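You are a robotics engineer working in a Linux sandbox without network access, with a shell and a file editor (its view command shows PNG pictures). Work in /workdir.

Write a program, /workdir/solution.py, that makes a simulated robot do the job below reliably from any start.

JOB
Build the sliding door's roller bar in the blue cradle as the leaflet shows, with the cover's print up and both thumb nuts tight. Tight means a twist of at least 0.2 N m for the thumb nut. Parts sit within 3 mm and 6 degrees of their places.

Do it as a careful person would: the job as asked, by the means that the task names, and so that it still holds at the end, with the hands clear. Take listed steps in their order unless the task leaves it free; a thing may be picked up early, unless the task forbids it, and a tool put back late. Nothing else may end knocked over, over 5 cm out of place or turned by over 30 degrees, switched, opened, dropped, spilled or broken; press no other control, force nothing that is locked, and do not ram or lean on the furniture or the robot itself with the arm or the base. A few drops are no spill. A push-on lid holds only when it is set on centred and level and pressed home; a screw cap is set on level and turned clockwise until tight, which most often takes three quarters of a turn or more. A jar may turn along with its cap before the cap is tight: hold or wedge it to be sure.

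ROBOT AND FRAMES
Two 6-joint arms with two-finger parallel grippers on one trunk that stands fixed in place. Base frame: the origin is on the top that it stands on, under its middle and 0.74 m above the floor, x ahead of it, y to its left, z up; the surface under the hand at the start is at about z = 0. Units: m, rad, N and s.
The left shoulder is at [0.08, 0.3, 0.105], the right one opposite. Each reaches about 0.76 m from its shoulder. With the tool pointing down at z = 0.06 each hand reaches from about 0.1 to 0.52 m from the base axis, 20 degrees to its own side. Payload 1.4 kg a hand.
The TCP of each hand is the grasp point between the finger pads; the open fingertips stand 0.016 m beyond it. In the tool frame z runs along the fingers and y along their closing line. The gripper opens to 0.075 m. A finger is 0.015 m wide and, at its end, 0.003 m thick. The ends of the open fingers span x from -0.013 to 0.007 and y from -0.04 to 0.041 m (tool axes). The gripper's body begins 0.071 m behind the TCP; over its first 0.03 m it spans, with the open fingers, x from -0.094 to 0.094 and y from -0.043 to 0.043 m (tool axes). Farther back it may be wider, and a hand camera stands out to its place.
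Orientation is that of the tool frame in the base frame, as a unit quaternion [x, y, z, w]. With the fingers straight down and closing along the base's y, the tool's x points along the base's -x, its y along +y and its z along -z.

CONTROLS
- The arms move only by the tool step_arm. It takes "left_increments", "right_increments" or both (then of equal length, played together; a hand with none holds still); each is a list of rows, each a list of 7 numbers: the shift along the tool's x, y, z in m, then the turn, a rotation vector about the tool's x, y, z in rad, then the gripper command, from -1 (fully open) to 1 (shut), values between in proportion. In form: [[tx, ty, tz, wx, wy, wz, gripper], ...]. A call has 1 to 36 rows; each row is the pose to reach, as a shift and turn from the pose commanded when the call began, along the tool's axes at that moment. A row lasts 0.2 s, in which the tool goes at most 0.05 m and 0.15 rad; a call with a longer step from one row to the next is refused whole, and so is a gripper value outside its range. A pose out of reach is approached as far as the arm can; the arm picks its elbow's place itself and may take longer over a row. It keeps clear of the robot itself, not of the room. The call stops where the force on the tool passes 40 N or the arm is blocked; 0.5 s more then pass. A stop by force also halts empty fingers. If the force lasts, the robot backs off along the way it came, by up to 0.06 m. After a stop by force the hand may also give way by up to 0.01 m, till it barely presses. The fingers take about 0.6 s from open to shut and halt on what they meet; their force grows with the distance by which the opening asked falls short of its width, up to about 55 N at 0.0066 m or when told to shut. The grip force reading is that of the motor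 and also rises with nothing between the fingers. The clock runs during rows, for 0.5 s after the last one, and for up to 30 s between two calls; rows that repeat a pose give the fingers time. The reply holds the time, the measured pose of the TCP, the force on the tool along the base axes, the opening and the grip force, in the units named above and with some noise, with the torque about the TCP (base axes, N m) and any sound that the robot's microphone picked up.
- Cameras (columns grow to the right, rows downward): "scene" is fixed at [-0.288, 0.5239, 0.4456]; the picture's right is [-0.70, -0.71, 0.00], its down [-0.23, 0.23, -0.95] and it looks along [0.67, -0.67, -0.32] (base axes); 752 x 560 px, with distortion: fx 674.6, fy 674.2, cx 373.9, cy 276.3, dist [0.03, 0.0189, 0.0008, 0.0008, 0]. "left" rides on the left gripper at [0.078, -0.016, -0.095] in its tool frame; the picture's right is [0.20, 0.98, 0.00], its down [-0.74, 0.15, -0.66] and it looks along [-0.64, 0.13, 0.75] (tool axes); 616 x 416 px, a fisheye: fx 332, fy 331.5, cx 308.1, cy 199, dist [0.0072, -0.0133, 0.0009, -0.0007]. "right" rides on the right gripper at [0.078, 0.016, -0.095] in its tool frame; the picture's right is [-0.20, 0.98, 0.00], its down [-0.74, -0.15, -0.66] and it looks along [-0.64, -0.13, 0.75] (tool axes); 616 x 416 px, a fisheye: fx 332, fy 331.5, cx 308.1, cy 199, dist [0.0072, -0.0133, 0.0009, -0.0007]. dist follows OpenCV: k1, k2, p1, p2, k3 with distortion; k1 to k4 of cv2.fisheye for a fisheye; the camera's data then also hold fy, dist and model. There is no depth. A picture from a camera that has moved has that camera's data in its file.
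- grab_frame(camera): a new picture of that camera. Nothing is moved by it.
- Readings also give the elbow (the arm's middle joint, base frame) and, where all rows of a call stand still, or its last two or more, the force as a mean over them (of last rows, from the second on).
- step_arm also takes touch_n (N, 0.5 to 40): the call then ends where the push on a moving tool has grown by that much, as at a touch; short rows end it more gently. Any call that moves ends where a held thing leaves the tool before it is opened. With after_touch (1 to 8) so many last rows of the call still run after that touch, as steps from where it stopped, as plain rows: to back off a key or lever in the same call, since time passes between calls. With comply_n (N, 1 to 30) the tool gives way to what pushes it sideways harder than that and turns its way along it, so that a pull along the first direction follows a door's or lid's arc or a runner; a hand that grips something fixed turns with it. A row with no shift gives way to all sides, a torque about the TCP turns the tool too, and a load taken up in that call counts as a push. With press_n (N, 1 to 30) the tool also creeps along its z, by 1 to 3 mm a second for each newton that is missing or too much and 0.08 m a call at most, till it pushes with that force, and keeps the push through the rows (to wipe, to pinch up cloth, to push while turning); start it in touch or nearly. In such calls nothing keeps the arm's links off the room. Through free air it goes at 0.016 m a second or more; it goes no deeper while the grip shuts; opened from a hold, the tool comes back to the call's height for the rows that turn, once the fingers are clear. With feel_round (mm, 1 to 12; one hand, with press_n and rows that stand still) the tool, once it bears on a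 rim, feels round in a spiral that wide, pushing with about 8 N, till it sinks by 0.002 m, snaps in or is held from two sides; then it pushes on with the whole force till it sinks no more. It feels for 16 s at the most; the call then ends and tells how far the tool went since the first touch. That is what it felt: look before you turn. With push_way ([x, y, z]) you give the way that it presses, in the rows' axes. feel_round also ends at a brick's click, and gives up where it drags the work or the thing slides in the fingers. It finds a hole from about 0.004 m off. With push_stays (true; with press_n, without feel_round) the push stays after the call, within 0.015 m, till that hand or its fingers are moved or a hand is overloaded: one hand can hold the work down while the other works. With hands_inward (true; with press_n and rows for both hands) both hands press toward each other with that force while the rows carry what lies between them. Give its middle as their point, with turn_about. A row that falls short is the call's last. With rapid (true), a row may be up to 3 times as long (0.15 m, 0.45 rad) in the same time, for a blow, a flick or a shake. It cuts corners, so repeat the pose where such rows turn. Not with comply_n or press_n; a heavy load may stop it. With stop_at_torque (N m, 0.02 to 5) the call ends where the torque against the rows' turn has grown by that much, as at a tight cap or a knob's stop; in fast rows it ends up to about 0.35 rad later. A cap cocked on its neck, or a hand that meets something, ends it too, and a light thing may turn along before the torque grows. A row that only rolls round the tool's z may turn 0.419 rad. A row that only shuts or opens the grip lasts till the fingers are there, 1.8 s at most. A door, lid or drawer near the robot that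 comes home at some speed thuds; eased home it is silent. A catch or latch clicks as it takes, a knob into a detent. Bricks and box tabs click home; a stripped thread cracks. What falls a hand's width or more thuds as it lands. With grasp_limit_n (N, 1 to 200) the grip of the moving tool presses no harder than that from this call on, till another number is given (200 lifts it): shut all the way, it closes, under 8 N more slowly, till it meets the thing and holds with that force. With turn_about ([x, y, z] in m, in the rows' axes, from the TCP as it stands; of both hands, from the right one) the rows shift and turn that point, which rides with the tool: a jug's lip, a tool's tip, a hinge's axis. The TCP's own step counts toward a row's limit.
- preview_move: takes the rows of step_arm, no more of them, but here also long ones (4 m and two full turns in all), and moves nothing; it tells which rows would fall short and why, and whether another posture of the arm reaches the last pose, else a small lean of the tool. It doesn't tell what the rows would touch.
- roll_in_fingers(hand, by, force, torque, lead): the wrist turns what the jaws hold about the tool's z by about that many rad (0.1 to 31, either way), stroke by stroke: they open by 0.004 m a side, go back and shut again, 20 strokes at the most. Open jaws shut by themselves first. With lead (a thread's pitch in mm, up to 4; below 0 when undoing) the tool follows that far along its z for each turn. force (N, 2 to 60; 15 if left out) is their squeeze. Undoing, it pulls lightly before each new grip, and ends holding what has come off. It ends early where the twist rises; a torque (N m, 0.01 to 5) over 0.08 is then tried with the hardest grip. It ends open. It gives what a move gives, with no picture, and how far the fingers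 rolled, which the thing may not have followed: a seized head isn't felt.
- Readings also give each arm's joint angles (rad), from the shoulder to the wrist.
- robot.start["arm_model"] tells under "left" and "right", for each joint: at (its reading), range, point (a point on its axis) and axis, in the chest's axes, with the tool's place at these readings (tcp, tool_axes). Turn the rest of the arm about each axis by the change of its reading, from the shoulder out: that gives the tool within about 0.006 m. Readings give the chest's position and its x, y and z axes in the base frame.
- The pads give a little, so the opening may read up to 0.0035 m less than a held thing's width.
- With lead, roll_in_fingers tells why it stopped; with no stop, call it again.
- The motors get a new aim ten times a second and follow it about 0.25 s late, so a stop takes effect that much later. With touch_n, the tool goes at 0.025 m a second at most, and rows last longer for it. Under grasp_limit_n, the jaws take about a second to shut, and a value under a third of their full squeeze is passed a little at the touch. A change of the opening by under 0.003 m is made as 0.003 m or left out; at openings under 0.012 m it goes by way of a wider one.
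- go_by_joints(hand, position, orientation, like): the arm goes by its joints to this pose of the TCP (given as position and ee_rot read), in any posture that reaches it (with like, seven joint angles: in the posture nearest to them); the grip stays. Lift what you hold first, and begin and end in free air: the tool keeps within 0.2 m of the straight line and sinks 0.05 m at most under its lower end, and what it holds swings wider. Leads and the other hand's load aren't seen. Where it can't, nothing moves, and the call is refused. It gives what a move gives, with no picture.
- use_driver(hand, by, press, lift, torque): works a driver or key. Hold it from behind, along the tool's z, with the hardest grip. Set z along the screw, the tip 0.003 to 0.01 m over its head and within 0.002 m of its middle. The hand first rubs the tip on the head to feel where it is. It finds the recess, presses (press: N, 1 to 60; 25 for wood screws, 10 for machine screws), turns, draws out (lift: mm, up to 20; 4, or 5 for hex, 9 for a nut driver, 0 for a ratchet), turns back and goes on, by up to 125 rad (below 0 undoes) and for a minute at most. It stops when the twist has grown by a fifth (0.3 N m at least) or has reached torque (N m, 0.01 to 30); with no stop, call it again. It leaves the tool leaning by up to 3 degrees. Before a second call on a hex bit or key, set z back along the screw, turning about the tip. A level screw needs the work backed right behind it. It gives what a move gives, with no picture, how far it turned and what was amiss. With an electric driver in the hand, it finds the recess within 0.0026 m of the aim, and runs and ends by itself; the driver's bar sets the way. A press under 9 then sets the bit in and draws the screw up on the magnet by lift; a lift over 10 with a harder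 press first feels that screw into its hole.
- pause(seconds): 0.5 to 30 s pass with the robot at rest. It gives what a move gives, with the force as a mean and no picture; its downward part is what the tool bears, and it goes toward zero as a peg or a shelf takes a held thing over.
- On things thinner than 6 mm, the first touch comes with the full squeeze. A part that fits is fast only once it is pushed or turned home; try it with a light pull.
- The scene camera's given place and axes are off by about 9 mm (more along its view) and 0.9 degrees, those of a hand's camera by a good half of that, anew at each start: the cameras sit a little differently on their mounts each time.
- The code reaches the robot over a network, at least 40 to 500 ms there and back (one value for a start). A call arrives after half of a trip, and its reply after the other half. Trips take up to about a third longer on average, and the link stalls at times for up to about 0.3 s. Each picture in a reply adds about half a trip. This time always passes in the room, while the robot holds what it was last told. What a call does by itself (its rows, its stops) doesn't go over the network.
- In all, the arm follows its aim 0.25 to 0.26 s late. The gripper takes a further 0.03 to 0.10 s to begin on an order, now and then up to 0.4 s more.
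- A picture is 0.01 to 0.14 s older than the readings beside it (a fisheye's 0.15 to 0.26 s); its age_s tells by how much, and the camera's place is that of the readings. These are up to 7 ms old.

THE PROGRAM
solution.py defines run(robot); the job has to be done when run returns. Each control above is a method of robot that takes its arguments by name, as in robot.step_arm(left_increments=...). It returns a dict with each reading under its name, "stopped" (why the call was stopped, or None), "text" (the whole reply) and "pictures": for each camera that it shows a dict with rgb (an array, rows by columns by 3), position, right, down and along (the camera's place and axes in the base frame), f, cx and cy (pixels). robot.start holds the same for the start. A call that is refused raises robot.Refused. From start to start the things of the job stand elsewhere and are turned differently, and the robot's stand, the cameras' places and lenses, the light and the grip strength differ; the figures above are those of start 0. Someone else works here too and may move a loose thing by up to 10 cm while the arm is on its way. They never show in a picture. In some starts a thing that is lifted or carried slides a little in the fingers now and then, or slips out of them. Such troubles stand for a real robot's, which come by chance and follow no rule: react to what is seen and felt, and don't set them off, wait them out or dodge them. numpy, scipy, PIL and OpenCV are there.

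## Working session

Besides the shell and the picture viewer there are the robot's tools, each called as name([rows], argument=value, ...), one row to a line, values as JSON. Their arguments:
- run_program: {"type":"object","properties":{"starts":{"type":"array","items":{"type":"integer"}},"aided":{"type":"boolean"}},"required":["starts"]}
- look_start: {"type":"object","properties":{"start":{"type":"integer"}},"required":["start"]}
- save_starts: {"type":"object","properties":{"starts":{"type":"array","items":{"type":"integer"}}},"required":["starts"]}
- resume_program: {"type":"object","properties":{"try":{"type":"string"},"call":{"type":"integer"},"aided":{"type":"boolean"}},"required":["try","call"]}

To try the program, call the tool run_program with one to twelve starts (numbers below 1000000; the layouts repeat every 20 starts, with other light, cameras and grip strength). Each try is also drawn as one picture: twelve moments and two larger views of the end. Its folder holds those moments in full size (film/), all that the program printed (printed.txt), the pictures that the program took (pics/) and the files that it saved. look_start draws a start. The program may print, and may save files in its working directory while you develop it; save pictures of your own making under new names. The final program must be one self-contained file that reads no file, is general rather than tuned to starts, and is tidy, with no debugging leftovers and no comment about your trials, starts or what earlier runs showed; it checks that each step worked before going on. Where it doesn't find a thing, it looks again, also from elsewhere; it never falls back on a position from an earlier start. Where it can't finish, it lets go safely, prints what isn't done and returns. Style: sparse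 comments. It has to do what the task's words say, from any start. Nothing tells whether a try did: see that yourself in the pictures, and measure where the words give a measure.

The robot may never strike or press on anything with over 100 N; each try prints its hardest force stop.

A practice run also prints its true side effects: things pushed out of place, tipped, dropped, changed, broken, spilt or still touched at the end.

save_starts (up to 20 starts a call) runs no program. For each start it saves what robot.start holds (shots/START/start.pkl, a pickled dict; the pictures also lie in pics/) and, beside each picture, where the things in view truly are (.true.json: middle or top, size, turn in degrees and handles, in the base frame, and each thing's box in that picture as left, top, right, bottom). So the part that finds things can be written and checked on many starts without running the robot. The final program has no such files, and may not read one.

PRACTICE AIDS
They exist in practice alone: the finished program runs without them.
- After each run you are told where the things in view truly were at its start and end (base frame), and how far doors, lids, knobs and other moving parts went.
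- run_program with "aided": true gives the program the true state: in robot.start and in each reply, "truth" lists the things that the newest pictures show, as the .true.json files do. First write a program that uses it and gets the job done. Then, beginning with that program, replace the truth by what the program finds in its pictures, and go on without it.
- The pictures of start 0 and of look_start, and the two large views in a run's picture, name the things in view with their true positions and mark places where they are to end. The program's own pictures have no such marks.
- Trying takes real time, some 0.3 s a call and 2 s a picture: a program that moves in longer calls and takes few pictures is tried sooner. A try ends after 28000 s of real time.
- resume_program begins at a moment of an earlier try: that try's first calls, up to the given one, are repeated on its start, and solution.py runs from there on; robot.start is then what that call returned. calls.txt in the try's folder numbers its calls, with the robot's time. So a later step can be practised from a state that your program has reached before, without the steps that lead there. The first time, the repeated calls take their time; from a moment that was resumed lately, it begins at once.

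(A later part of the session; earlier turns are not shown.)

```bash
cd /workdir && wc -l src/*.py && ls dev runs | head -150
```

```text
   90 src/a_math.py
   71 src/b_chain.py
  133 src/c_shapes.py
  148 src/d_view.py
   63 src/e_arm.py
  274 src/f_world.py
  241 src/g_scene.py
  183 src/h_room.py
  187 src/i_move.py
  342 src/j_job.py
 1732 total
dev:
ba.pkl
ba.py
boxpose.py
br.sh
build.py
cal.py
close.py
col.py
data.py
ed.py
exlib.py
fing.py
fing2.py
fing3.py
geo.py
km.py
km2.py
lib.py
mk.sh
models.py
mont.py
moves.py
nut.py
plot.py
rec.py
rect.py
rel.py
replay.py
rough.py
rough_005_start18.pkl
rough_005_start38.pkl
shp.py
snap.py
t1.py
t10.py
t11.py
t12.py
t13.py
t14.py
t15.py
t16.py
t17.py
t18.py
t19.py
t2.py
t20.py
t21.py
t22.py
t3.py
t4.py
t5.py
t6.py
t7.py
t8.py
t9.py
tk.py
tl.sh
tr.py
x_debug.py
x_prev.py
x_survey.py

runs:
002_start18
003_start18
004_start18
005_start18
005_start38
006_start13
006_start18
007_start18
008_start38
009_start0
009_start1
009_start12
009_start4
010_start22
010_start23
010_start25
010_start26
010_start27
010_start28
010_start29
010_start30
010_start33
010_start35
010_start37
010_start39
011_start10
011_start18
011_start3
012_start10
013_start12
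013_start13
013_start18
013_start3
013_start5
014_start13
014_start18
014_start3
014_start5
015_start18
016_start18
017_start18
018_start18
019_start18
020_start40
020_start42
020_start43
020_start44
020_start45
020_start46
020_start50
020_start52
020_start53
020_start57
```

```bash
cd /workdir && cat src/j_job.py
```

```text
# ---------------------------------------------------------------- the job

class Step:
    """A part's place on its base, and how far above it the part first meets what takes it (mm)."""

    def __init__(self, kind, at, z, entry, base="plate"):
        self.kind, self.base, self.seat, self.entry = kind, base, flat(*np.r_[at, z] * MM), entry * MM


STEPS = ([Step("plate", (0, 0), SADDLE, 4, "cradle")] + [Step("bush", at, 4, 21) for at in AXLES]
         + [Step("wheel", at, 6, 13) for at in AXLES] + [Step("spacer", at, 4, 32) for at in STUDS]
         + [Step("guide", (0, 0), 4, 11)] + [Step("buffer", at, 4, 11) for at in TONGUES]
         + [Step("cover", (0, 0), 20, 16)] + [Step("nut", at, 30, 6) for at in STUDS])
HOVER = 0.035
THREAD = 6 * MM
TWIST = 0.33
WIDE, NARROW = 9 * MM, 5 * MM
Plan = collections.namedtuple("Plan", "cost thing arm grip hand spot")


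class Builder(Mover):

    def goal(self, step):
        return self.scene.all(step.base)[0].pose @ step.seat

    def loose(self, kind):
        return [thing for thing in self.scene.all(kind) if not thing.fitted and not thing.holder]

    def unexplored(self):
        """How much each cell of the table is worth a look."""
        reach = np.min([norm(CELLS - arm.chain.foot) for arm in self.arms], 0)
        cradles = self.scene.all("cradle")
        if not cradles:
            return 1.0 * (reach < 0.6)
        along_it, behind = np.moveaxis(apply(inv(cradles[0].pose), CELLS), 2, 0)[:2]
        return (reach < 0.8) * (abs(along_it) < 0.6) * (abs(behind) < 0.3) * (0.1 + 0.3 ** self.scene.votes.sum(2))

    def survey(self):
        def complete():
            return all(len(self.scene.all(kind)) >= sum(step.kind == kind for step in STEPS) for kind in HOLDS)

        self.first_look()
        self.search(lambda: self.scene.all("cradle"), self.unexplored())
        self.search(complete, self.unexplored(), 6)
        self.choose_parks()

    def free_spots(self, room, thing):
        """Poses on the bare table, among the job's things, with room around them."""
        shape, votes = thing.shape, self.scene.votes
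        known = np.array([t.pose[:2, 3] for t in self.scene.things if t.sightings > 1 or t.kind in LONG])
        hull = ConvexHull(np.vstack([known, *[arm.chain.foot[:2] for arm in self.arms]])).equations
        bare = (votes[..., TABLE] > 0.7 * votes.sum(2)) & ((CELLS[..., :2] @ hull[:, :2].T + hull[:, 2]).max(2) < 0.03)
        places = CELLS[::5, ::5][bare[::5, ::5]]
        yaws = np.arange(0, 360 / shape.turns, 30) * DEG if shape.turns else np.zeros(1)
        poses = frame(places[:, None], spin(Z, yaws)).reshape(-1, 4, 4)
        half = shape.size / MM / 2 + 6
        under = lattice((-half[0], half[0]), (-half[1], half[1]), (0, 0), 12) + shape.middle * [1, 1, 0]
        return poses[(room.gap(room.wide, poses, under) >= 0) & bare[cell_of(apply(poses, under))].all(1)]

    def plan(self, step):
        """The cheapest way on: straight to the seat, or to a spot on the table for a new grip."""
        grips, spins = GRIPS[step.kind], SHAPES[step.kind].spins
        astray = [t for t in self.loose(step.kind) if norm((t.pose - self.goal(step))[:2, 3]) < 0.025]
        lean, rooms = (grips.pitches / 0.5) ** 2, {arm: Room(self.scene, arm, astray, True) for arm in self.arms}
        seating = {arm: room.rate(self.goal(step) @ spins, grips.poses, grips.widths + NARROW, step.entry + 0.016)[0]
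                   + 4 * lean + grips.costs for arm, room in rooms.items()}

        def taking(room, pose):
            costs, hands = room.rate(pose @ spins, grips.poses, grips.widths + WIDE, HOVER)
            return costs + 0.7 * lean + grips.costs, hands

        def best(costs, thing, arm, hands, spot=None):
            return Plan(costs.min(), thing, arm, costs.argmin(), hands[costs.argmin()], spot)

        takes = []
        for thing, arm in itertools.product(astray or self.loose(step.kind), self.arms):
            costs, hands = taking(Room(self.scene, arm, [thing], True), thing.pose)
            costs += [3 / (1 + thing.sightings) + 2 * thing.setbacks[arm, k] + 1.5 * thing.setbacks[arm] for k in range(len(costs))]
            takes.append((costs, thing, arm, hands))
        plans = [best(costs + seating[arm], thing, arm, hands) for costs, thing, arm, hands in takes]
        costs, thing, arm, hands = min(takes, key=lambda take: take[0].min())
        second = min(self.arms, key=lambda a: seating[a].min())
        if min(plan.cost for plan in plans) > costs.min() + seating[second].min() + 5:
            spots = self.free_spots(rooms[arm], thing)
            awkward = sum((norm(spots[:, :3, 3] - a.chain.foot) - 0.33) ** 2 for a in (arm, second))
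            awkward += 0.1 * norm(spots[:, :3, 3] - thing.pose[:3, 3]) ** 2
            for spot in spots[np.argsort(awkward)[:30]]:
                there = rooms[arm].rate(spot @ spins, grips.poses, grips.widths + WIDE, HOVER)[0]
                onward = (taking(rooms[second], spot)[0] + seating[second]).min()
                plans.append(best(costs + there + onward + 2, thing, arm, hands, spot))
        return min(plans, key=lambda plan: plan.cost)

    def grasp(self, plan):
        _, thing, arm, k, hand, _ = plan
        width, grip = GRIPS[thing.kind].widths[k], inv(thing.pose) @ hand
        opening = Room(self.scene, arm, [thing]).opening(hand, width)
        arm.grip = float(1 - 2 * opening / OPEN)
        for _ in range(3):
            arrived = self.arrive(arm, hand, 0.018)
            if not arrived or norm((arm.hand() - hand)[:3, 3]) < 2 * MM:
                break
        if arrived:
            self.set_fingers(arm, 0)
        if arrived and -4 * MM < arm.width - width < 2.5 * MM and arm.width > MM:
            self.scene.hand_over(thing, arm, True)
            self.scene.squeeze(thing, grip)
            self.scene.views = []
            arm.holding = width, arm.width
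        else:
            self.set_fingers(arm, opening)
        self.rise(arm, 0.025)
        return arm.held

    def watch(self, arm):
        """Looks, and follows the held thing if it has slid in the fingers. False if it is gone."""
        thing, before = arm.held, arm.held.pose
        if abs(arm.width - arm.holding[1]) < 2.5 * MM:
            self.scene.loosen(thing, [0.5 * MM, 0, 0.5 * MM, 0, 0.02, 0])
            share = self.look(arm).get(thing, 1)
            if share < 0.7 or norm((thing.pose - before)[:3, 3]) > 1.2 * MM:
                starts = [frame(PAD + shift * MM, spin(Y, angle * DEG)) @ frame(-PAD) @ before
                          for angle in (0, -7, 7, -15, 15, -25, 25) for shift in (0 * Z, 4 * Z, 4 * X, -4 * X)]
                share = self.scene.refind(self.view, thing, [thing.pose, *starts], [3 * MM, MM / 3, 3 * MM, 0.02, 0.1, 0.03])
                self.note("refound", offset(thing.pose @ inv(before)), share)
            return True
        self.scene.hand_over(thing, arm, False)
        self.scene.lose(thing)
        return False

    def let_go(self, arm):
        thing = arm.held
        self.scene.hand_over(thing, arm, False)
        self.set_fingers(arm, Room(self.scene, arm, [thing]).opening(arm.hand(), arm.holding[0]))
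        self.scene.views = []
        self.rise(arm, HOVER)
        self.sync(arm)
        self.set_fingers(arm, arm.holding[0] + 0.03)

    def bring(self, arm, goal, lift):
        """Carries the held thing to above its goal."""
        thing, room = arm.held, Room(self.scene, arm)
        cost, hand = room.rate(goal @ thing.shape.spins, inv(thing.pose)[None], np.array([arm.holding[0] + NARROW]), lift)
        return np.isfinite(cost[0]) and self.arrive(arm, shifted(hand[0], Z * lift), afar=True) and self.watch(arm)

    def set_down(self, arm, spot):
        thing = arm.held
        if self.bring(arm, spot, 0.02):
            self.arrive(arm, spot @ thing.turn_at(spot) @ inv(thing.pose))
            self.relax(arm)
            self.let_go(arm)
            self.scene.forget(thing)
            thing.pose = flat(*thing.pose[:2, 3], 0, yaw_of(thing.pose))
            self.scene.add(thing, UPRIGHT + [3 * MM, 3 * MM, 0, 0, 0, 0.03 * (thing.shape.turns > 0)])
            self.look(arm)

    def put_aside(self, arm):
        """Frees the hand at the nearest free spot or, failing that, on what lies under it."""
        spots = self.free_spots(Room(self.scene, arm), arm.held)
        for spot in spots[np.argsort(norm((spots - arm.held.placed())[:, :2, 3]) + norm(spots[:, :3, 3] - arm.chain.foot) / 2)[:40]]:
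            if arm.held:
                self.set_down(arm, spot)
        if arm.held and self.watch(arm):
            thing = arm.held
            self.lower(arm, shifted(thing.placed(), -Z * thing.placed()[2, 3]))
            self.relax(arm)
            self.let_go(arm)
            self.scene.lose(thing)

    def lower(self, arm, goal, force=12):
        """Takes the held thing straight down to beyond the goal, or until it meets that much force."""
        thing = arm.held
        heights = np.arange((thing.placed() - goal)[2, 3] - MM, -0.4 * MM * force, -1.5 * MM)
        hands = shifted(goal, Z * heights[:, None]) @ thing.turn_at(goal) @ inv(thing.pose)
        postures = arm.posture(hands, arm.q - arm.aim)
        if len(postures) and arm.chain.margin(postures).min() > 0:
            self.follow(arm, postures, touch_n=force)

    def line_up(self, arm, step):
        thing = arm.held
        for _ in range(3):
            goal = self.goal(step)
            if not self.arrive(arm, shifted(goal, Z * (step.entry + 3 * MM)) @ thing.turn_at(goal) @ inv(thing.pose)):
                return False
            if not self.watch(arm):
                return False
            miss = thing.miss(self.goal(step))
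            self.note("hover", miss)
            if norm(miss[:2]) + thing.shape.radius * abs(miss[5]) / 2 < 1.1 * MM:
                break
        return True

    def insert(self, arm, step):
        thing = arm.held
        if not self.bring(arm, self.goal(step), step.entry + 0.016):
            return False
        for _ in range(4):
            if not self.line_up(arm, step):
                return False
            self.lower(arm, self.goal(step))
            self.note("down", thing.miss(self.goal(step)))
            if step.kind in SMALL and 1.5 * MM < thing.miss(self.goal(step))[2] < step.entry - 3 * MM:
                self.sync(arm)
                self.lower(arm, self.goal(step), 28)
                self.note("pressed", thing.miss(self.goal(step)))
            self.relax(arm)
            if not self.watch(arm):
                return False
            height = thing.miss(self.goal(step))[2]
            self.note("looked", thing.miss(self.goal(step)))
            if height < 2 * MM:
                self.let_go(arm)
                return self.check(arm, thing, step)
            self.rise(arm, max(step.entry + 0.008 - height, 0.006))
        return False

    def stroke(self, arm, nut):
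        """Upright tool poses on a nut, over as wide a clockwise turn as there is room for."""
        grips, place = GRIPS["nut"], nut.pose[:3, 3]
        heading = np.arctan2(*(place - arm.chain.foot)[1::-1])
        axes = spin(Z, heading - np.linspace(-2, 2, 34)) @ DOWN
        hands = frame(place + Z * grips.poses[grips.pitches == 0][0, 2, 3], axes)
        postures, room = arm.posture(hands), Room(self.scene, arm, [nut], True)
        free = arm.chain.margin(np.array([postures, arm.posture(shifted(hands, Z * 0.012))])).min(0) > 0.04
        free &= (room.gap(room.wide, hands, BULK) > 0) & (room.elbow_room(postures) > 0)
        runs = np.nonzero(np.diff(np.r_[0, free, 0]))[0].reshape(-1, 2)
        return hands[slice(*max(runs, key=np.diff, default=(0, 0)))]

    def follow_nut(self, arm, nut):
        self.scene.loosen(nut, [0, 0, MM, 0, 0, 0])
        self.look(arm)
        return self.stroke(arm, nut)

    def tighten(self, nut, step):
        """Runs a nut down with a light grip, then draws it up slowly with the full one until it twice holds."""
        arm = max(self.arms, key=lambda a: len(self.stroke(a, nut)) - 30 * norm(nut.pose[:3, 3] - a.chain.foot))
        hands, opening, stops = self.stroke(arm, nut), GRIPS["nut"].widths[0] + 0.012, 0
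        if len(hands) < 10:
            return False
        self.make_way(arm)
        arm.grip = float(1 - 2 * opening / OPEN)
        hovers = shifted(hands, Z * 0.02)
        hover = hovers[arm.chain.margin(arm.posture(hovers)).argmax()]
        if not self.arrive(arm, hover, afar=True):
            return False
        self.follow_nut(arm, nut)
        self.arrive(arm, frame(nut.pose[:3, 3] + (hands[0] - nut.pose)[2, 3] * Z, hover[:3, :3]))
        for _ in range(5 + 450 // len(hands)):
            self.trace(arm, hands[max(np.argmax(hands[:, :3, 0] @ arm.hand()[:3, 0]), 1)::-1])
            hands = self.follow_nut(arm, nut)
            self.note("nut", np.r_[nut.miss(self.goal(step))[:3], (arm.hand() - hands[0])[:3, 3] * DEG * 1000], len(hands))
            if norm((arm.hand() - hands[0])[:3, 3] * [1, 1, 0.6]) > 1.8 * MM and not self.arrive(arm, hands[0]):
                break
            self.set_fingers(arm, 0, 200 if stops else 20)
            turning = hands[0] @ flat(0, 0, 0, np.arange(34) * 0.03) if stops else hands
            turning = shifted(turning, -Z * np.linspace(0, 1.5 * MM, len(turning))[:, None])
            stopped = self.trace(arm, turning, stop_at_torque=TWIST if stops else 0.12)
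            stops = stops + 1 if "torque" in (stopped or "") else 0
            self.relax(arm)
            self.set_fingers(arm, opening)
            if stops == 3:
                break
        self.rise(arm, HOVER)
        self.follow_nut(arm, nut)
        self.note("tight", nut.miss(self.goal(step)))
        return stops == 3 and nut.miss(self.goal(step))[2] < 3 * MM - THREAD

    def check(self, arm, thing, step):
        """Looks whether a part sits in its place."""
        scene, base, turning = self.scene, self.scene.all(step.base)[0], MM / thing.shape.radius
        seat = step.seat @ thing.turn_at(self.goal(step))
        scene.loosen(thing, [0.02] * 3 + [0.5, 0.5, 0.5 * (thing.shape.turns > 0)])
        scene.tie(thing, base, seat, [0.6 * MM, 0.6 * MM, 2 * MM, 0.03, turning, turning])
        thing.fitted = True
        share = self.look(arm).get(thing, 0)
        if share < 0.7:
            tilts = [np.eye(3)] + [spin(axis, min(0.25, 2 * MM / size)) for axis, size in zip((X, -X, Y, -Y), thing.shape.size[[1, 1, 0, 0]] / 3)]
            starts = [shifted(base.pose @ seat, Z * z) @ frame(axes=tilt) for z in np.arange(0, step.entry + MM, 4 * MM) for tilt in tilts]
            share = scene.refind(self.view, thing, starts, [2 * MM, 2 * MM, 2 * MM, 0.1, 2 * turning, 2 * turning * (thing.shape.turns > 0)])
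        miss = thing.miss(self.goal(step))
        self.note("released", miss, share)
        thing.fitted = share > 0.55 and norm(miss[:3]) < 2.2 * MM and norm(miss[3:]) < (3 if step.kind in LONG else 5) * DEG
        if thing.fitted:
            scene.tie(thing, base, seat, [0.3 * MM] * 3 + [0.003, 0.2 * turning, 0.5 * turning])
        elif share < 0.55:
            scene.lose(thing)
        return thing.fitted

    def note(self, *what):
        pass

    def fit(self, step):
        found, ready = {}, None
        for _ in range(14):
            if not self.search(lambda: self.loose(step.kind), self.unexplored()):
                return False
            plan = self.plan(step)
            cost, thing, arm, k, hand, spot = plan
            if np.isinf(cost):
                if thing.sightings > 2:
                    return False
                self.scene.lose(thing)
                continue
            hover = shifted(hand, Z * HOVER)
            away = offset(inv(hover) @ arm.hand())
            if ready is not arm or found.get(thing, 0) < 0.5 or norm(away[:3]) > 0.012 or norm(away[3:]) > 0.3:
                self.make_way(arm)
                arm.grip = float(1 - 2 * min(GRIPS[step.kind].widths[k] + 0.03, OPEN) / OPEN)
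                if not self.arrive(arm, hover, afar=True):
                    thing.setbacks.update([arm, (arm, k)])
                    continue
                self.scene.loosen(thing, [MM, MM, 0, 0, 0, 0.02 * (thing.shape.turns > 0)])
                found, ready = self.look(arm), arm
                if found.get(thing, 0) < 0.5 and thing in self.scene.things:
                    self.scene.lose(thing)
                continue
            ready = None
            if not self.grasp(plan):
                thing.setbacks.update([arm, (arm, k)])
            elif spot is not None:
                self.set_down(arm, spot)
            elif self.insert(arm, step):
                return step.kind != "nut" or self.tighten(thing, step)
            if arm.held:
                thing.setbacks.update([arm, (arm, k)])
                self.put_aside(arm)
        return False

    def build(self, steps):
        for k, step in enumerate(steps):
            if not self.fit(step):
                print("Not done:", ", ".join(step.kind for step in steps[k:]))
                break
        for arm in self.arms:
            self.travel(arm, arm.park)


def run(robot):
    builder = Builder(robot)
    builder.survey()
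    builder.build(STEPS)
```

```bash
cd /workdir && cat src/a_math.py src/b_chain.py src/c_shapes.py src/d_view.py
```

```text
import collections
import copy
import itertools

import cv2
import numpy as np
from scipy.spatial import ConvexHull
from scipy.spatial.transform import Rotation

MM = 0.001
DEG = np.pi / 180
X, Y, Z = np.eye(3)
DOWN = np.diag([-1.0, 1.0, -1.0])


# ---------------------------------------------------------------- geometry

def skew(vector):
    return np.cross(np.eye(3), vector)


def spin(axis, angle):
    angle = np.asarray(angle, float)[..., None, None]
    k = skew(axis)
    return np.eye(3) + np.sin(angle) * k + (1 - np.cos(angle)) * (k @ k)


def frame(place=(0, 0, 0), axes=np.eye(3)):
    place = np.asarray(place, float)
    pose = np.zeros(np.broadcast_shapes(place.shape[:-1], axes.shape[:-2]) + (4, 4))
    pose[..., :3, :3] = axes
    pose[..., :3, 3] = place
    pose[..., 3, 3] = 1
    return pose


def flat(x, y, z, yaw=0.0):
    return frame((x, y, z), spin(Z, yaw))


def nudge(six):
    return frame(six[:3], cv2.Rodrigues(np.array(six[3:], float))[0])


def offset(pose):
    return np.r_[pose[:3, 3], Rotation.from_matrix(pose[:3, :3]).as_rotvec()]


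def adjoint(pose):
    out = np.zeros((6, 6))
    out[:3, :3] = out[3:, 3:] = pose[:3, :3]
    out[:3, 3:] = skew(pose[:3, 3]) @ pose[:3, :3]
    return out


def inv(pose):
    return np.linalg.inv(pose)


def apply(pose, points):
    return np.asarray(points, float) @ pose[..., :3, :3].swapaxes(-1, -2) + (
        pose[:3, 3] if pose.ndim == 2 else pose[..., None, :3, 3])


def shifted(pose, by):
    return frame(pose[..., :3, 3] + by, pose[..., :3, :3])


def norm(vectors):
    return np.linalg.norm(vectors, axis=-1)


def unit(vectors):
    return vectors / (norm(vectors)[..., None] + 1e-12)


def wrap(angle):
    return (angle + np.pi) % (2 * np.pi) - np.pi


def yaw_of(pose):
    return np.arctan2(pose[1, 0], pose[0, 0])


def tilt_of(pose):
    return np.arccos(np.clip(pose[2, 2], -1, 1))


def grid(*axes):
    return np.stack(np.meshgrid(*axes, indexing="ij"), -1).reshape(-1, len(axes))


# ---------------------------------------------------------------- kinematics

ACTIVE = [0, 1, 3, 4, 5, 6]


class Chain:
    """An arm's nominal kinematics. Joint vectors and poses may come in stacks."""

    def __init__(self, model, chest):
        self.limits = np.array(model["range"])[ACTIVE]
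        self.points = np.array(model["point"])[ACTIVE] + chest
        self.axes = unit(np.array(model["axis"])[ACTIVE])
        tool_axes = Rotation.from_matrix(np.array(model["tool_axes"]).T).as_matrix()
        self.home = frame(np.array(model["tcp"]) + chest, tool_axes)
        self.axes, self.points, self.home = self.joints(-np.array(model["at"])[ACTIVE])
        self.foot = self.points[0] * [1, 1, 0]
        self.straight = -np.arctan2(*(self.points[3] - self.points[2])[[0, 2]])
        self.limits[2, 0] = self.straight

    def joints(self, q):
        pose, axes, points = np.eye(4), [], []
        for j, (axis, point) in enumerate(zip(self.axes, self.points)):
            turn = spin(axis, q[..., j])
            pose = pose @ frame(point - turn @ point, turn)
            axes.append(pose[..., :3, :3] @ axis)
            points.append(pose[..., :3, :3] @ point + pose[..., :3, 3])
        return np.stack(axes, -2), np.stack(points, -2), pose @ self.home

    def tool(self, q):
        return self.joints(q)[2]

    def jacobian(self, q):
        """Shift and turn of the tool, in its own axes, for each joint."""
        axes, points, tool = self.joints(q)
        return np.vstack([(np.cross(axes, tool[:3, 3] - points) @ tool[:3, :3]).T, (axes @ tool[:3, :3]).T])

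    def weight(self, q):
        """Rough gravity torque on each joint."""
        axes, points, tool = self.joints(q)
        hand = tool[..., :3, 3] - 0.11 * tool[..., :3, 2]
        masses = [(1, 1.4, points[..., 1:3, :].mean(-2)), (2, 0.9, points[..., 2:4, :].mean(-2)),
                  (3, 0.45, points[..., 4, :]), (5, 0.9, hand)]
        return sum((np.cross(at[..., None, :] - points, -9.8 * mass * Z) * axes).sum(-1) * (np.arange(6) <= last)
                   for last, mass, at in masses)

    def solve(self, tool):
        """Joint angles for a tool pose, elbow up; nan where it is out of reach."""
        p = self.points
        hub = np.array([p[5, 0], p[0, 1], p[4, 2]])
        wrist = (tool @ inv(self.home) @ np.r_[hub, 1])[..., :3] - self.foot
        heading = np.arctan2(wrist[..., 1], wrist[..., 0])
        axes = spin(Z, -heading) @ tool[..., :3, :3]
        along = axes[..., :, 2]
        pitch = np.arctan2(along[..., 0], along[..., 2]) % (2 * np.pi)
        swing = np.arccos(np.clip(along[..., 1] * self.home[1, 2], -1, 1))
        rest = (spin(Y, pitch) @ spin(self.axes[4], swing)).swapaxes(-1, -2) @ axes @ self.home[:3, :3].T
        roll = np.arctan2(rest[..., 0, 2], rest[..., 0, 0]) * self.axes[5, 1]
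        upper, fore, short = p[2, 2] - p[1, 2], p[3] - p[2], hub[2] - p[3, 2]
        lower = np.hypot(fore[0], fore[2])
        out = norm(wrist[..., :2]) - short * np.sin(pitch) - (p[1, 0] - p[0, 0])
        up = wrist[..., 2] - short * np.cos(pitch) - p[1, 2]
        cos = (out ** 2 + up ** 2 - upper ** 2 - lower ** 2) / (2 * upper * lower)
        bend = np.arccos(np.where(abs(cos) < 1, cos, np.nan))
        shoulder = np.arctan2(out, up) - np.arctan2(lower * np.sin(bend), upper + lower * np.cos(bend))
        elbow = bend + self.straight
        return np.stack([heading * self.axes[0, 2], shoulder, elbow, pitch - shoulder - elbow, swing, roll], -1)

    def margin(self, q):
        return np.nan_to_num(np.minimum(q - self.limits[:, 0], self.limits[:, 1] - q).min(-1), nan=-1)


# ---------------------------------------------------------------- shapes (sizes in mm)

TABLE, BRASS, ORANGE, RED, BLACK, GREY, BLUE, OTHER, HIDDEN = range(9)


def box(x, y, z):
    return grid(x, y, z) * MM


def ring(radius, z, at=(0, 0), sides=24):
    angle = np.arange(sides) * 2 * np.pi / sides
    radius *= (1 + 1 / np.cos(np.pi / sides)) / 2
    return np.c_[at[0] + radius * np.cos(angle), at[1] + radius * np.sin(angle), np.full(sides, z)] * MM


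def drum(radius, low, high):
    return np.vstack([ring(radius, low), ring(radius, high)])


def pin(radius, top, at):
    return np.vstack([ring(r, z, at, 12) for r, z in ((radius, 4), (radius, top - 1.2), (radius - 1, top))])


def block(x, y, z, corner):
    return np.vstack([box((corner - x, x - corner), (-y, y), z), box((-x, x), (corner - y, y - corner), z)])


def oblong(x, y, z):
    return box(x, y, [z])[[0, 1, 3, 2]]


class Shape:
    """Convex solids and flat marks, with points strung along the edges and spread over the top."""

    def __init__(self, colour, solids, marks=(), step=3, turns=1):
        self.colour, self.turns = colour, turns
        self.spins = flat(0, 0, 0, np.arange(0, 360, 360 / (turns or 24)) * DEG)
        edges, planes = [], []
        for k, corners in enumerate(solids):
            hull = ConvexHull(corners)
            faces = hull.equations
            planes.append(faces[np.unique(faces.round(5) + 0.0, axis=0, return_index=True)[1]])
            for i, m in grid(range(len(faces)), range(3)):
                one, two = faces[i, :3], faces[hull.neighbors[i, m], :3]
                if hull.neighbors[i, m] > i and one @ two < 0.99999:
                    edges.append((*corners[np.delete(hull.simplices[i], m)], one, two, one @ two < 0.8, k))
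        for mark in marks:
            edges += [(a, b, Z, Z, True, -1) for a, b in zip(mark, np.roll(mark, 1, 0))]
        rows = []
        for a, b, *rest in edges:
            count = max(1, round(norm(b - a) / (step * MM)))
            rows += [(a + (b - a) * (i + 0.5) / count, unit(b - a), *rest) for i in range(count)]
        self.points, self.along, self.one, self.two, self.sharp, self.solid = map(np.array, zip(*rows))
        self.solids, self.planes = solids, np.vstack(planes)
        self.cuts = np.cumsum([0] + [len(p) for p in planes[:-1]])
        low, high = np.vstack(solids).min(0), np.vstack(solids).max(0)
        self.middle, self.size = (low + high) / 2, high - low
        self.radius = norm(self.size) / 2
        top = grid(*[np.arange(a + MM / 2, b, 1.5 * MM) for a, b in zip(low[:2], high[:2])], [-0.1])
        top[:, 2] = 10 - 10.1 * self.entry(10 * Z, top)
        self.top = top[np.isfinite(top[:, 2])]
        face = self.top[np.random.default_rng(0).permutation(len(self.top))[:160]]
        for mark in marks:
            outline = (mark[:, :2] / MM).astype(np.float32)
            face = face[[cv2.pointPolygonTest(outline, tuple(p[:2] / MM), True) < -0.5 for p in face]]
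        self.face = face

    def entry(self, eye, points, grow=0.0):
        """Share of the way from the eye to each point at which a solid is entered; inf for a miss."""
        gap = grow - self.planes[:, :3] @ eye - self.planes[:, 3]
        rate = (points - eye) @ self.planes[:, :3].T + 1e-15
        way = gap / rate
        into = np.maximum.reduceat(np.where(rate < 0, way, 0), self.cuts, 1)
        out = np.minimum.reduceat(np.where(rate < 0, np.inf, way), self.cuts, 1)
        return np.where(into < out, into, np.inf).min(1)

    def edges(self, eye):
        """Edge points that the eye sees, and which of them lie on the outline."""
        sight = unit(eye - self.points)
        one, two = (sight * self.one).sum(1), (sight * self.two).sum(1)
        rim = (one > 0) != (two > 0)
        index = np.nonzero(rim | (self.sharp & (one > 0.15) & (two > 0.15)))[0]
        entry = self.entry(eye, self.points[index], -0.15 * MM)
        return index[entry >= 1], (rim[index] & np.isinf(entry))[entry >= 1]


AXLES = [(x, -10) for x in (-105, -45, 45, 105)]
STUDS = [(-75, 12), (75, 12)]
TONGUES = [(-142, 0), (142, 0)]
SADDLE = 24
PAD = np.array([0.5, 0, 10]) * MM
FINGER_CUTS = [(16, -5.1, 6.3, 2.9), (2.7, -16.9, 7.2, 4.7), (-9.3, -25, 6.8, 6.8), (-23.3, -35, 7.4, 11.5),
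               (-39.3, -46.7, 7.3, 18.4), (-55.3, -67.5, 6.3, 25.5)]


def cradle_solids():
    solids = [box((-170, 170), (-40, 40), (0, 8))]
    for s in (-1, 1):
        across, lengthwise = (s * 68, s * 82), (-12, 12)
        solids += [box(across, (-31, 31), (8, SADDLE)), box((s * 140.4, s * 163), lengthwise, (8, SADDLE))]
        solids.append(np.vstack([box((s * 155.6, s * 163), lengthwise, [SADDLE]),
                                 box((s * 158, s * 163), lengthwise, [28])]))
        solids += [np.vstack([box(across, (u * 23.6, u * 31), [SADDLE]), box(across, (u * 26, u * 31), [28])])
                   for u in (-1, 1)]
    return solids


def finger(side):
    cuts = [box((a, b), (0.2 * side, thick * side), [z]) for z, a, b, thick in FINGER_CUTS]
    return Shape(BLACK, [np.vstack(pair) for pair in zip(cuts, cuts[1:])], step=2)


SHEET = box((-155, 155), (-23, 23), (0, 4))
SHAPES = {
    "cradle": Shape(BLUE, cradle_solids(), [oblong((-50, 50), (-38.6, -25.1), 8.2)], 6),
    "plate": Shape(GREY, [SHEET, box((-8, 8), (-2, 2), (4, 15))]
                   + [box((x - 2, x + 2), (-8, 8), (4, 15)) for x, _ in TONGUES]
                   + [pin(4, 25, at) for at in AXLES] + [pin(3, 36, at) for at in STUDS], step=5),
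    "cover": Shape(GREY, [SHEET], [ring(4.4, 4, at, 12) for at in AXLES] + [ring(3.4, 4, at, 12) for at in STUDS], 5),
    "bush": Shape(BRASS, [drum(10.35, 0.2, 1.7), drum(7.05, 1.7, 15)], [ring(4.3, 15, sides=16)], turns=0),
    "wheel": Shape(ORANGE, [drum(18, 0.1, 2), drum(14, 2, 10), drum(18, 10, 11.9)], [ring(7.4, 11.9)], turns=0),
    "spacer": Shape(BLACK, [drum(6.85, 0.4, 15.6)], [ring(3.4, 15.6, sides=16)], turns=0),
    "nut": Shape(BRASS, [drum(6, 0, 4), drum(13, 4, 14)], [ring(3.3, 14, sides=16)], turns=0),
    "buffer": Shape(GREY, [block(11, 19, (0, 15), 2.5)], [oblong((-2.4, 2.4), (-8.4, 8.4), 15)], turns=2),
    "guide": Shape(RED, [block(16, 13, (0, 15), 2), box((-11, 11), (-31, -13), (5.5, 9.5))],
                   [oblong((-8.4, 8.4), (-2.4, 2.4), 15)]),
}
LONG = ("cradle", "plate", "cover")
SMALL = [kind for kind in SHAPES if kind not in LONG]
FINGERS = {side: finger(side) for side in (-1, 1)}
PALM = Shape(BLACK, [box((-72, 8), (-64, 64), (-110, -54))], step=8)


# ---------------------------------------------------------------- pictures

class Blob:
    """A patch of one colour, made of one or more loops of pixels."""

    def __init__(self, colour, loops, bare=1.0):
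        self.colour, self.loops, self.bare = colour, loops, bare
        moments = cv2.moments(cv2.convexHull(np.vstack(loops).astype(np.float32)))
        self.area = moments["m00"] + 1e-9
        self.middle = np.array([moments["m10"], moments["m01"]]) / self.area

    def overlap(self, other):
        """Likeness in shape and size, from 0 to 1."""
        masks = np.zeros((2, 80, 80), np.uint8)
        for mask, blob in zip(masks, (self, other)):
            for loop in blob.loops:
                cv2.fillPoly(mask, [((loop - blob.middle) * 36 / self.area ** 0.5 + 40).astype(np.int32)], 1)
        return masks.all(0).sum() / masks.any(0).sum()


class View:
    """A hand camera's picture with the arm's state. Poses given to it are in the camera's frame."""

    def __init__(self, picture, arm):
        self.rgb, self.arm, self.pose = picture["rgb"], arm, arm.hand() @ arm.mount()
        self.q, self.slack, self.width = arm.q, arm.q - arm.aim, arm.width
        self.focal = np.array([picture["f"], picture["fy"]])
        self.centre = np.array([picture["cx"], picture["cy"]])
        self.bend = np.r_[np.array(picture["dist"])[::-1], 1]
        self.corner = np.array(self.rgb.shape[1::-1]) - 1
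        self.mix, self.colours, self.blobs = np.eye(3), None, []

    def project(self, points):
        out = np.hypot(points[..., 0], points[..., 1]) + 1e-12
        angle = np.arctan2(out, points[..., 2])
        scale = angle * np.polyval(self.bend, np.minimum(angle, 1.4) ** 2) / out
        return points[..., :2] * scale[..., None] * self.focal + self.centre

    def slope(self, pose, points):
        """Pixels of the points, and how they follow a nudge of their pose."""
        seen = apply(pose, points)
        pixels = self.project(seen)
        shift = np.stack([(self.project(seen + 1e-6 * axis) - pixels) / 1e-6 for axis in pose[:3, :3].T], -1)
        return pixels, np.concatenate([shift, np.cross(points[:, None], shift)], -1)

    def ground(self, pixels, z):
        """Where pixels' rays meet a level plane in the base frame; far off if they don't."""
        off = (pixels - self.centre) / self.focal
        angle = out = norm(off) + 1e-12
        for _ in range(4):
            angle = out / np.polyval(self.bend, angle ** 2)
        rays = np.concatenate([off * (np.sin(angle) / out)[..., None], np.cos(angle)[..., None]], -1)
        rays = rays @ self.pose[:3, :3].T
        return self.pose[:3, 3] + rays * ((z - self.pose[2, 3]) / np.minimum(rays[..., 2], -0.01))[..., None]

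    def sees(self, pose):
        return inv(self.pose) @ pose

    def range(self, pose):
        return norm(pose[:3, 3] - self.pose[:3, 3])

    def colour_at(self, points):
        pixels = self.project(points)
        column, row = np.moveaxis(np.clip(pixels + 0.5, 0, self.corner).astype(int), -1, 0)
        return self.colours[row, column]

    def silhouette(self, shape, pose):
        mask = np.zeros(self.rgb.shape[:2], np.uint8)
        for k, corners in enumerate(shape.solids):
            seen = apply(pose, np.vstack([corners, shape.points[shape.solid == k]]))
            seen = seen[seen[:, 2] > 0.005]
            if len(seen) > 2:
                loop = seen[cv2.convexHull((seen[:, :2] / seen[:, 2:]).astype(np.float32), returnPoints=False)[:, 0]]
                loop = np.linspace(loop, np.roll(loop, -1, 0), 5, axis=1).reshape(-1, 3)
                cv2.fillPoly(mask, [(self.project(loop) * 8).astype(np.int32)], 1, shift=3)
        return mask

    def outline(self, shape, pose):
        pixels = [self.project(apply(pose, corners)).astype(np.float32) for corners in shape.solids]
        return Blob(shape.colour, [cv2.convexHull(corners)[:, 0] for corners in pixels])

    def gripper(self):
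        eye = inv(self.arm.mount())
        return [(shape, eye @ frame(Y * side * self.width / 2)) for side, shape in FINGERS.items()] + [(PALM, eye)]

    def tones(self):
        log = np.log(cv2.GaussianBlur(self.rgb.astype(np.float32), (0, 0), 0.8) + 8)
        return np.dstack([log[..., 1], log[..., 0] - log[..., 1], log[..., 2] - log[..., 1]])

    def hidden(self):
        return cv2.dilate(sum(self.silhouette(*part) for part in self.gripper()), np.ones((5, 5))) > 0

    def ground_tones(self):
        pixels = grid(np.arange(4, self.corner[0], 8), np.arange(4, self.corner[1], 8))
        column, row = pixels[norm(self.ground(pixels, 0)[:, :2] - [0.3, 0]) < 0.3].T
        return self.tones()[row, column][~self.hidden()[row, column]]

    def classify(self):
        """Sorts the pixels by colour, taking the table's colour as the reference."""
        tone, hidden = self.tones(), self.hidden()
        light, red, blue = np.moveaxis(tone - self.arm.table.astype(np.float32), -1, 0)
        hue, strength = np.degrees(np.arctan2(-blue, red)), np.hypot(red, blue)
        self.colours = np.select(
            [hidden, (strength > 0.42) & (hue > 65) & (hue < 100), (strength > 0.3) & (hue > 20) & (hue < 63),
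             (strength > 0.4) & (abs(hue) < 20), (red < -0.3) & (blue > 0.2), (light < -0.75) & (strength < 0.36),
             (blue - red > 0.11) & (strength < 0.4), strength < 0.13],
            [HIDDEN, BRASS, ORANGE, RED, BLUE, BLACK, GREY, TABLE], OTHER).astype(np.uint8)
        self.colours[:2] = self.colours[-2:] = self.colours[:, :2] = self.colours[:, -2:] = HIDDEN
        # Shadows change brightness only, so brightness counts less in finding edges.
        shade = unit(np.exp([self.arm.table[1], 0, self.arm.table[2]]))
        self.mix = (np.eye(3) - 0.7 * np.outer(shade, shade)).astype(np.float32)
        self.blobs = self.find_blobs()

    def patches(self, colour):
        mask = (self.colours == colour) | (self.colours == BLACK) & (colour == GREY)
        mask = cv2.morphologyEx(mask.astype(np.uint8), cv2.MORPH_OPEN, np.ones((3, 3)))
        return cv2.findContours(mask, cv2.RETR_EXTERNAL, cv2.CHAIN_APPROX_NONE)[0]

    def find_blobs(self):
        found = []
        for colour in (BRASS, ORANGE, RED, BLACK, GREY):
            for contour in self.patches(colour):
                if not 30 < cv2.contourArea(cv2.convexHull(contour)) < min(20000, 1.5 * cv2.contourArea(contour)):
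                    continue
                edge = contour[:, 0]
                outward = unit(edge - edge.mean(0))
                column, row = np.clip(edge + 3 * outward + 0.5, 0, self.corner).astype(int).T
                around = self.colours[row, column]
                if (around == HIDDEN).mean() < 0.03:
                    found.append(Blob(colour, [edge + 0.7 * outward], (around == TABLE).mean()))
        return found

    def find_edges(self, image, pixels, normals, reach):
        """How far along each normal the best edge lies, and its contrast."""
        steps = np.arange(-np.ceil(reach) - 2.5, np.ceil(reach) + 2.6, 0.5)
        profile = 0
        for aside in (-1.5, -0.5, 0.5, 1.5):
            line = pixels[:, None] + normals[:, None] * steps[:, None] + (normals[:, ::-1] * [aside, -aside])[:, None]
            profile += cv2.remap(image, line.astype(np.float32), None, cv2.INTER_LINEAR, None, cv2.BORDER_REPLICATE)
        rise = 2 * (profile[:, 3:-1] - profile[:, 1:-3]) + profile[:, 4:] - profile[:, :-4]
        rise, steps = norm(rise @ self.mix) / 16, steps[3:-3]
        before, here, after = rise[:, :-2], rise[:, 1:-1], rise[:, 2:]
        merit = ((here >= before) & (here > after)) * np.sqrt(here) * np.exp(-0.5 * (steps / reach) ** 2)
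        best = np.arange(len(pixels)), merit.argmax(1)
        fine = 0.25 * (before - after)[best] / np.minimum((before - 2 * here + after)[best], -1e-6)
        return steps[best[1]] + np.clip(fine, -0.5, 0.5), here[best] * (merit[best] > 0)
```

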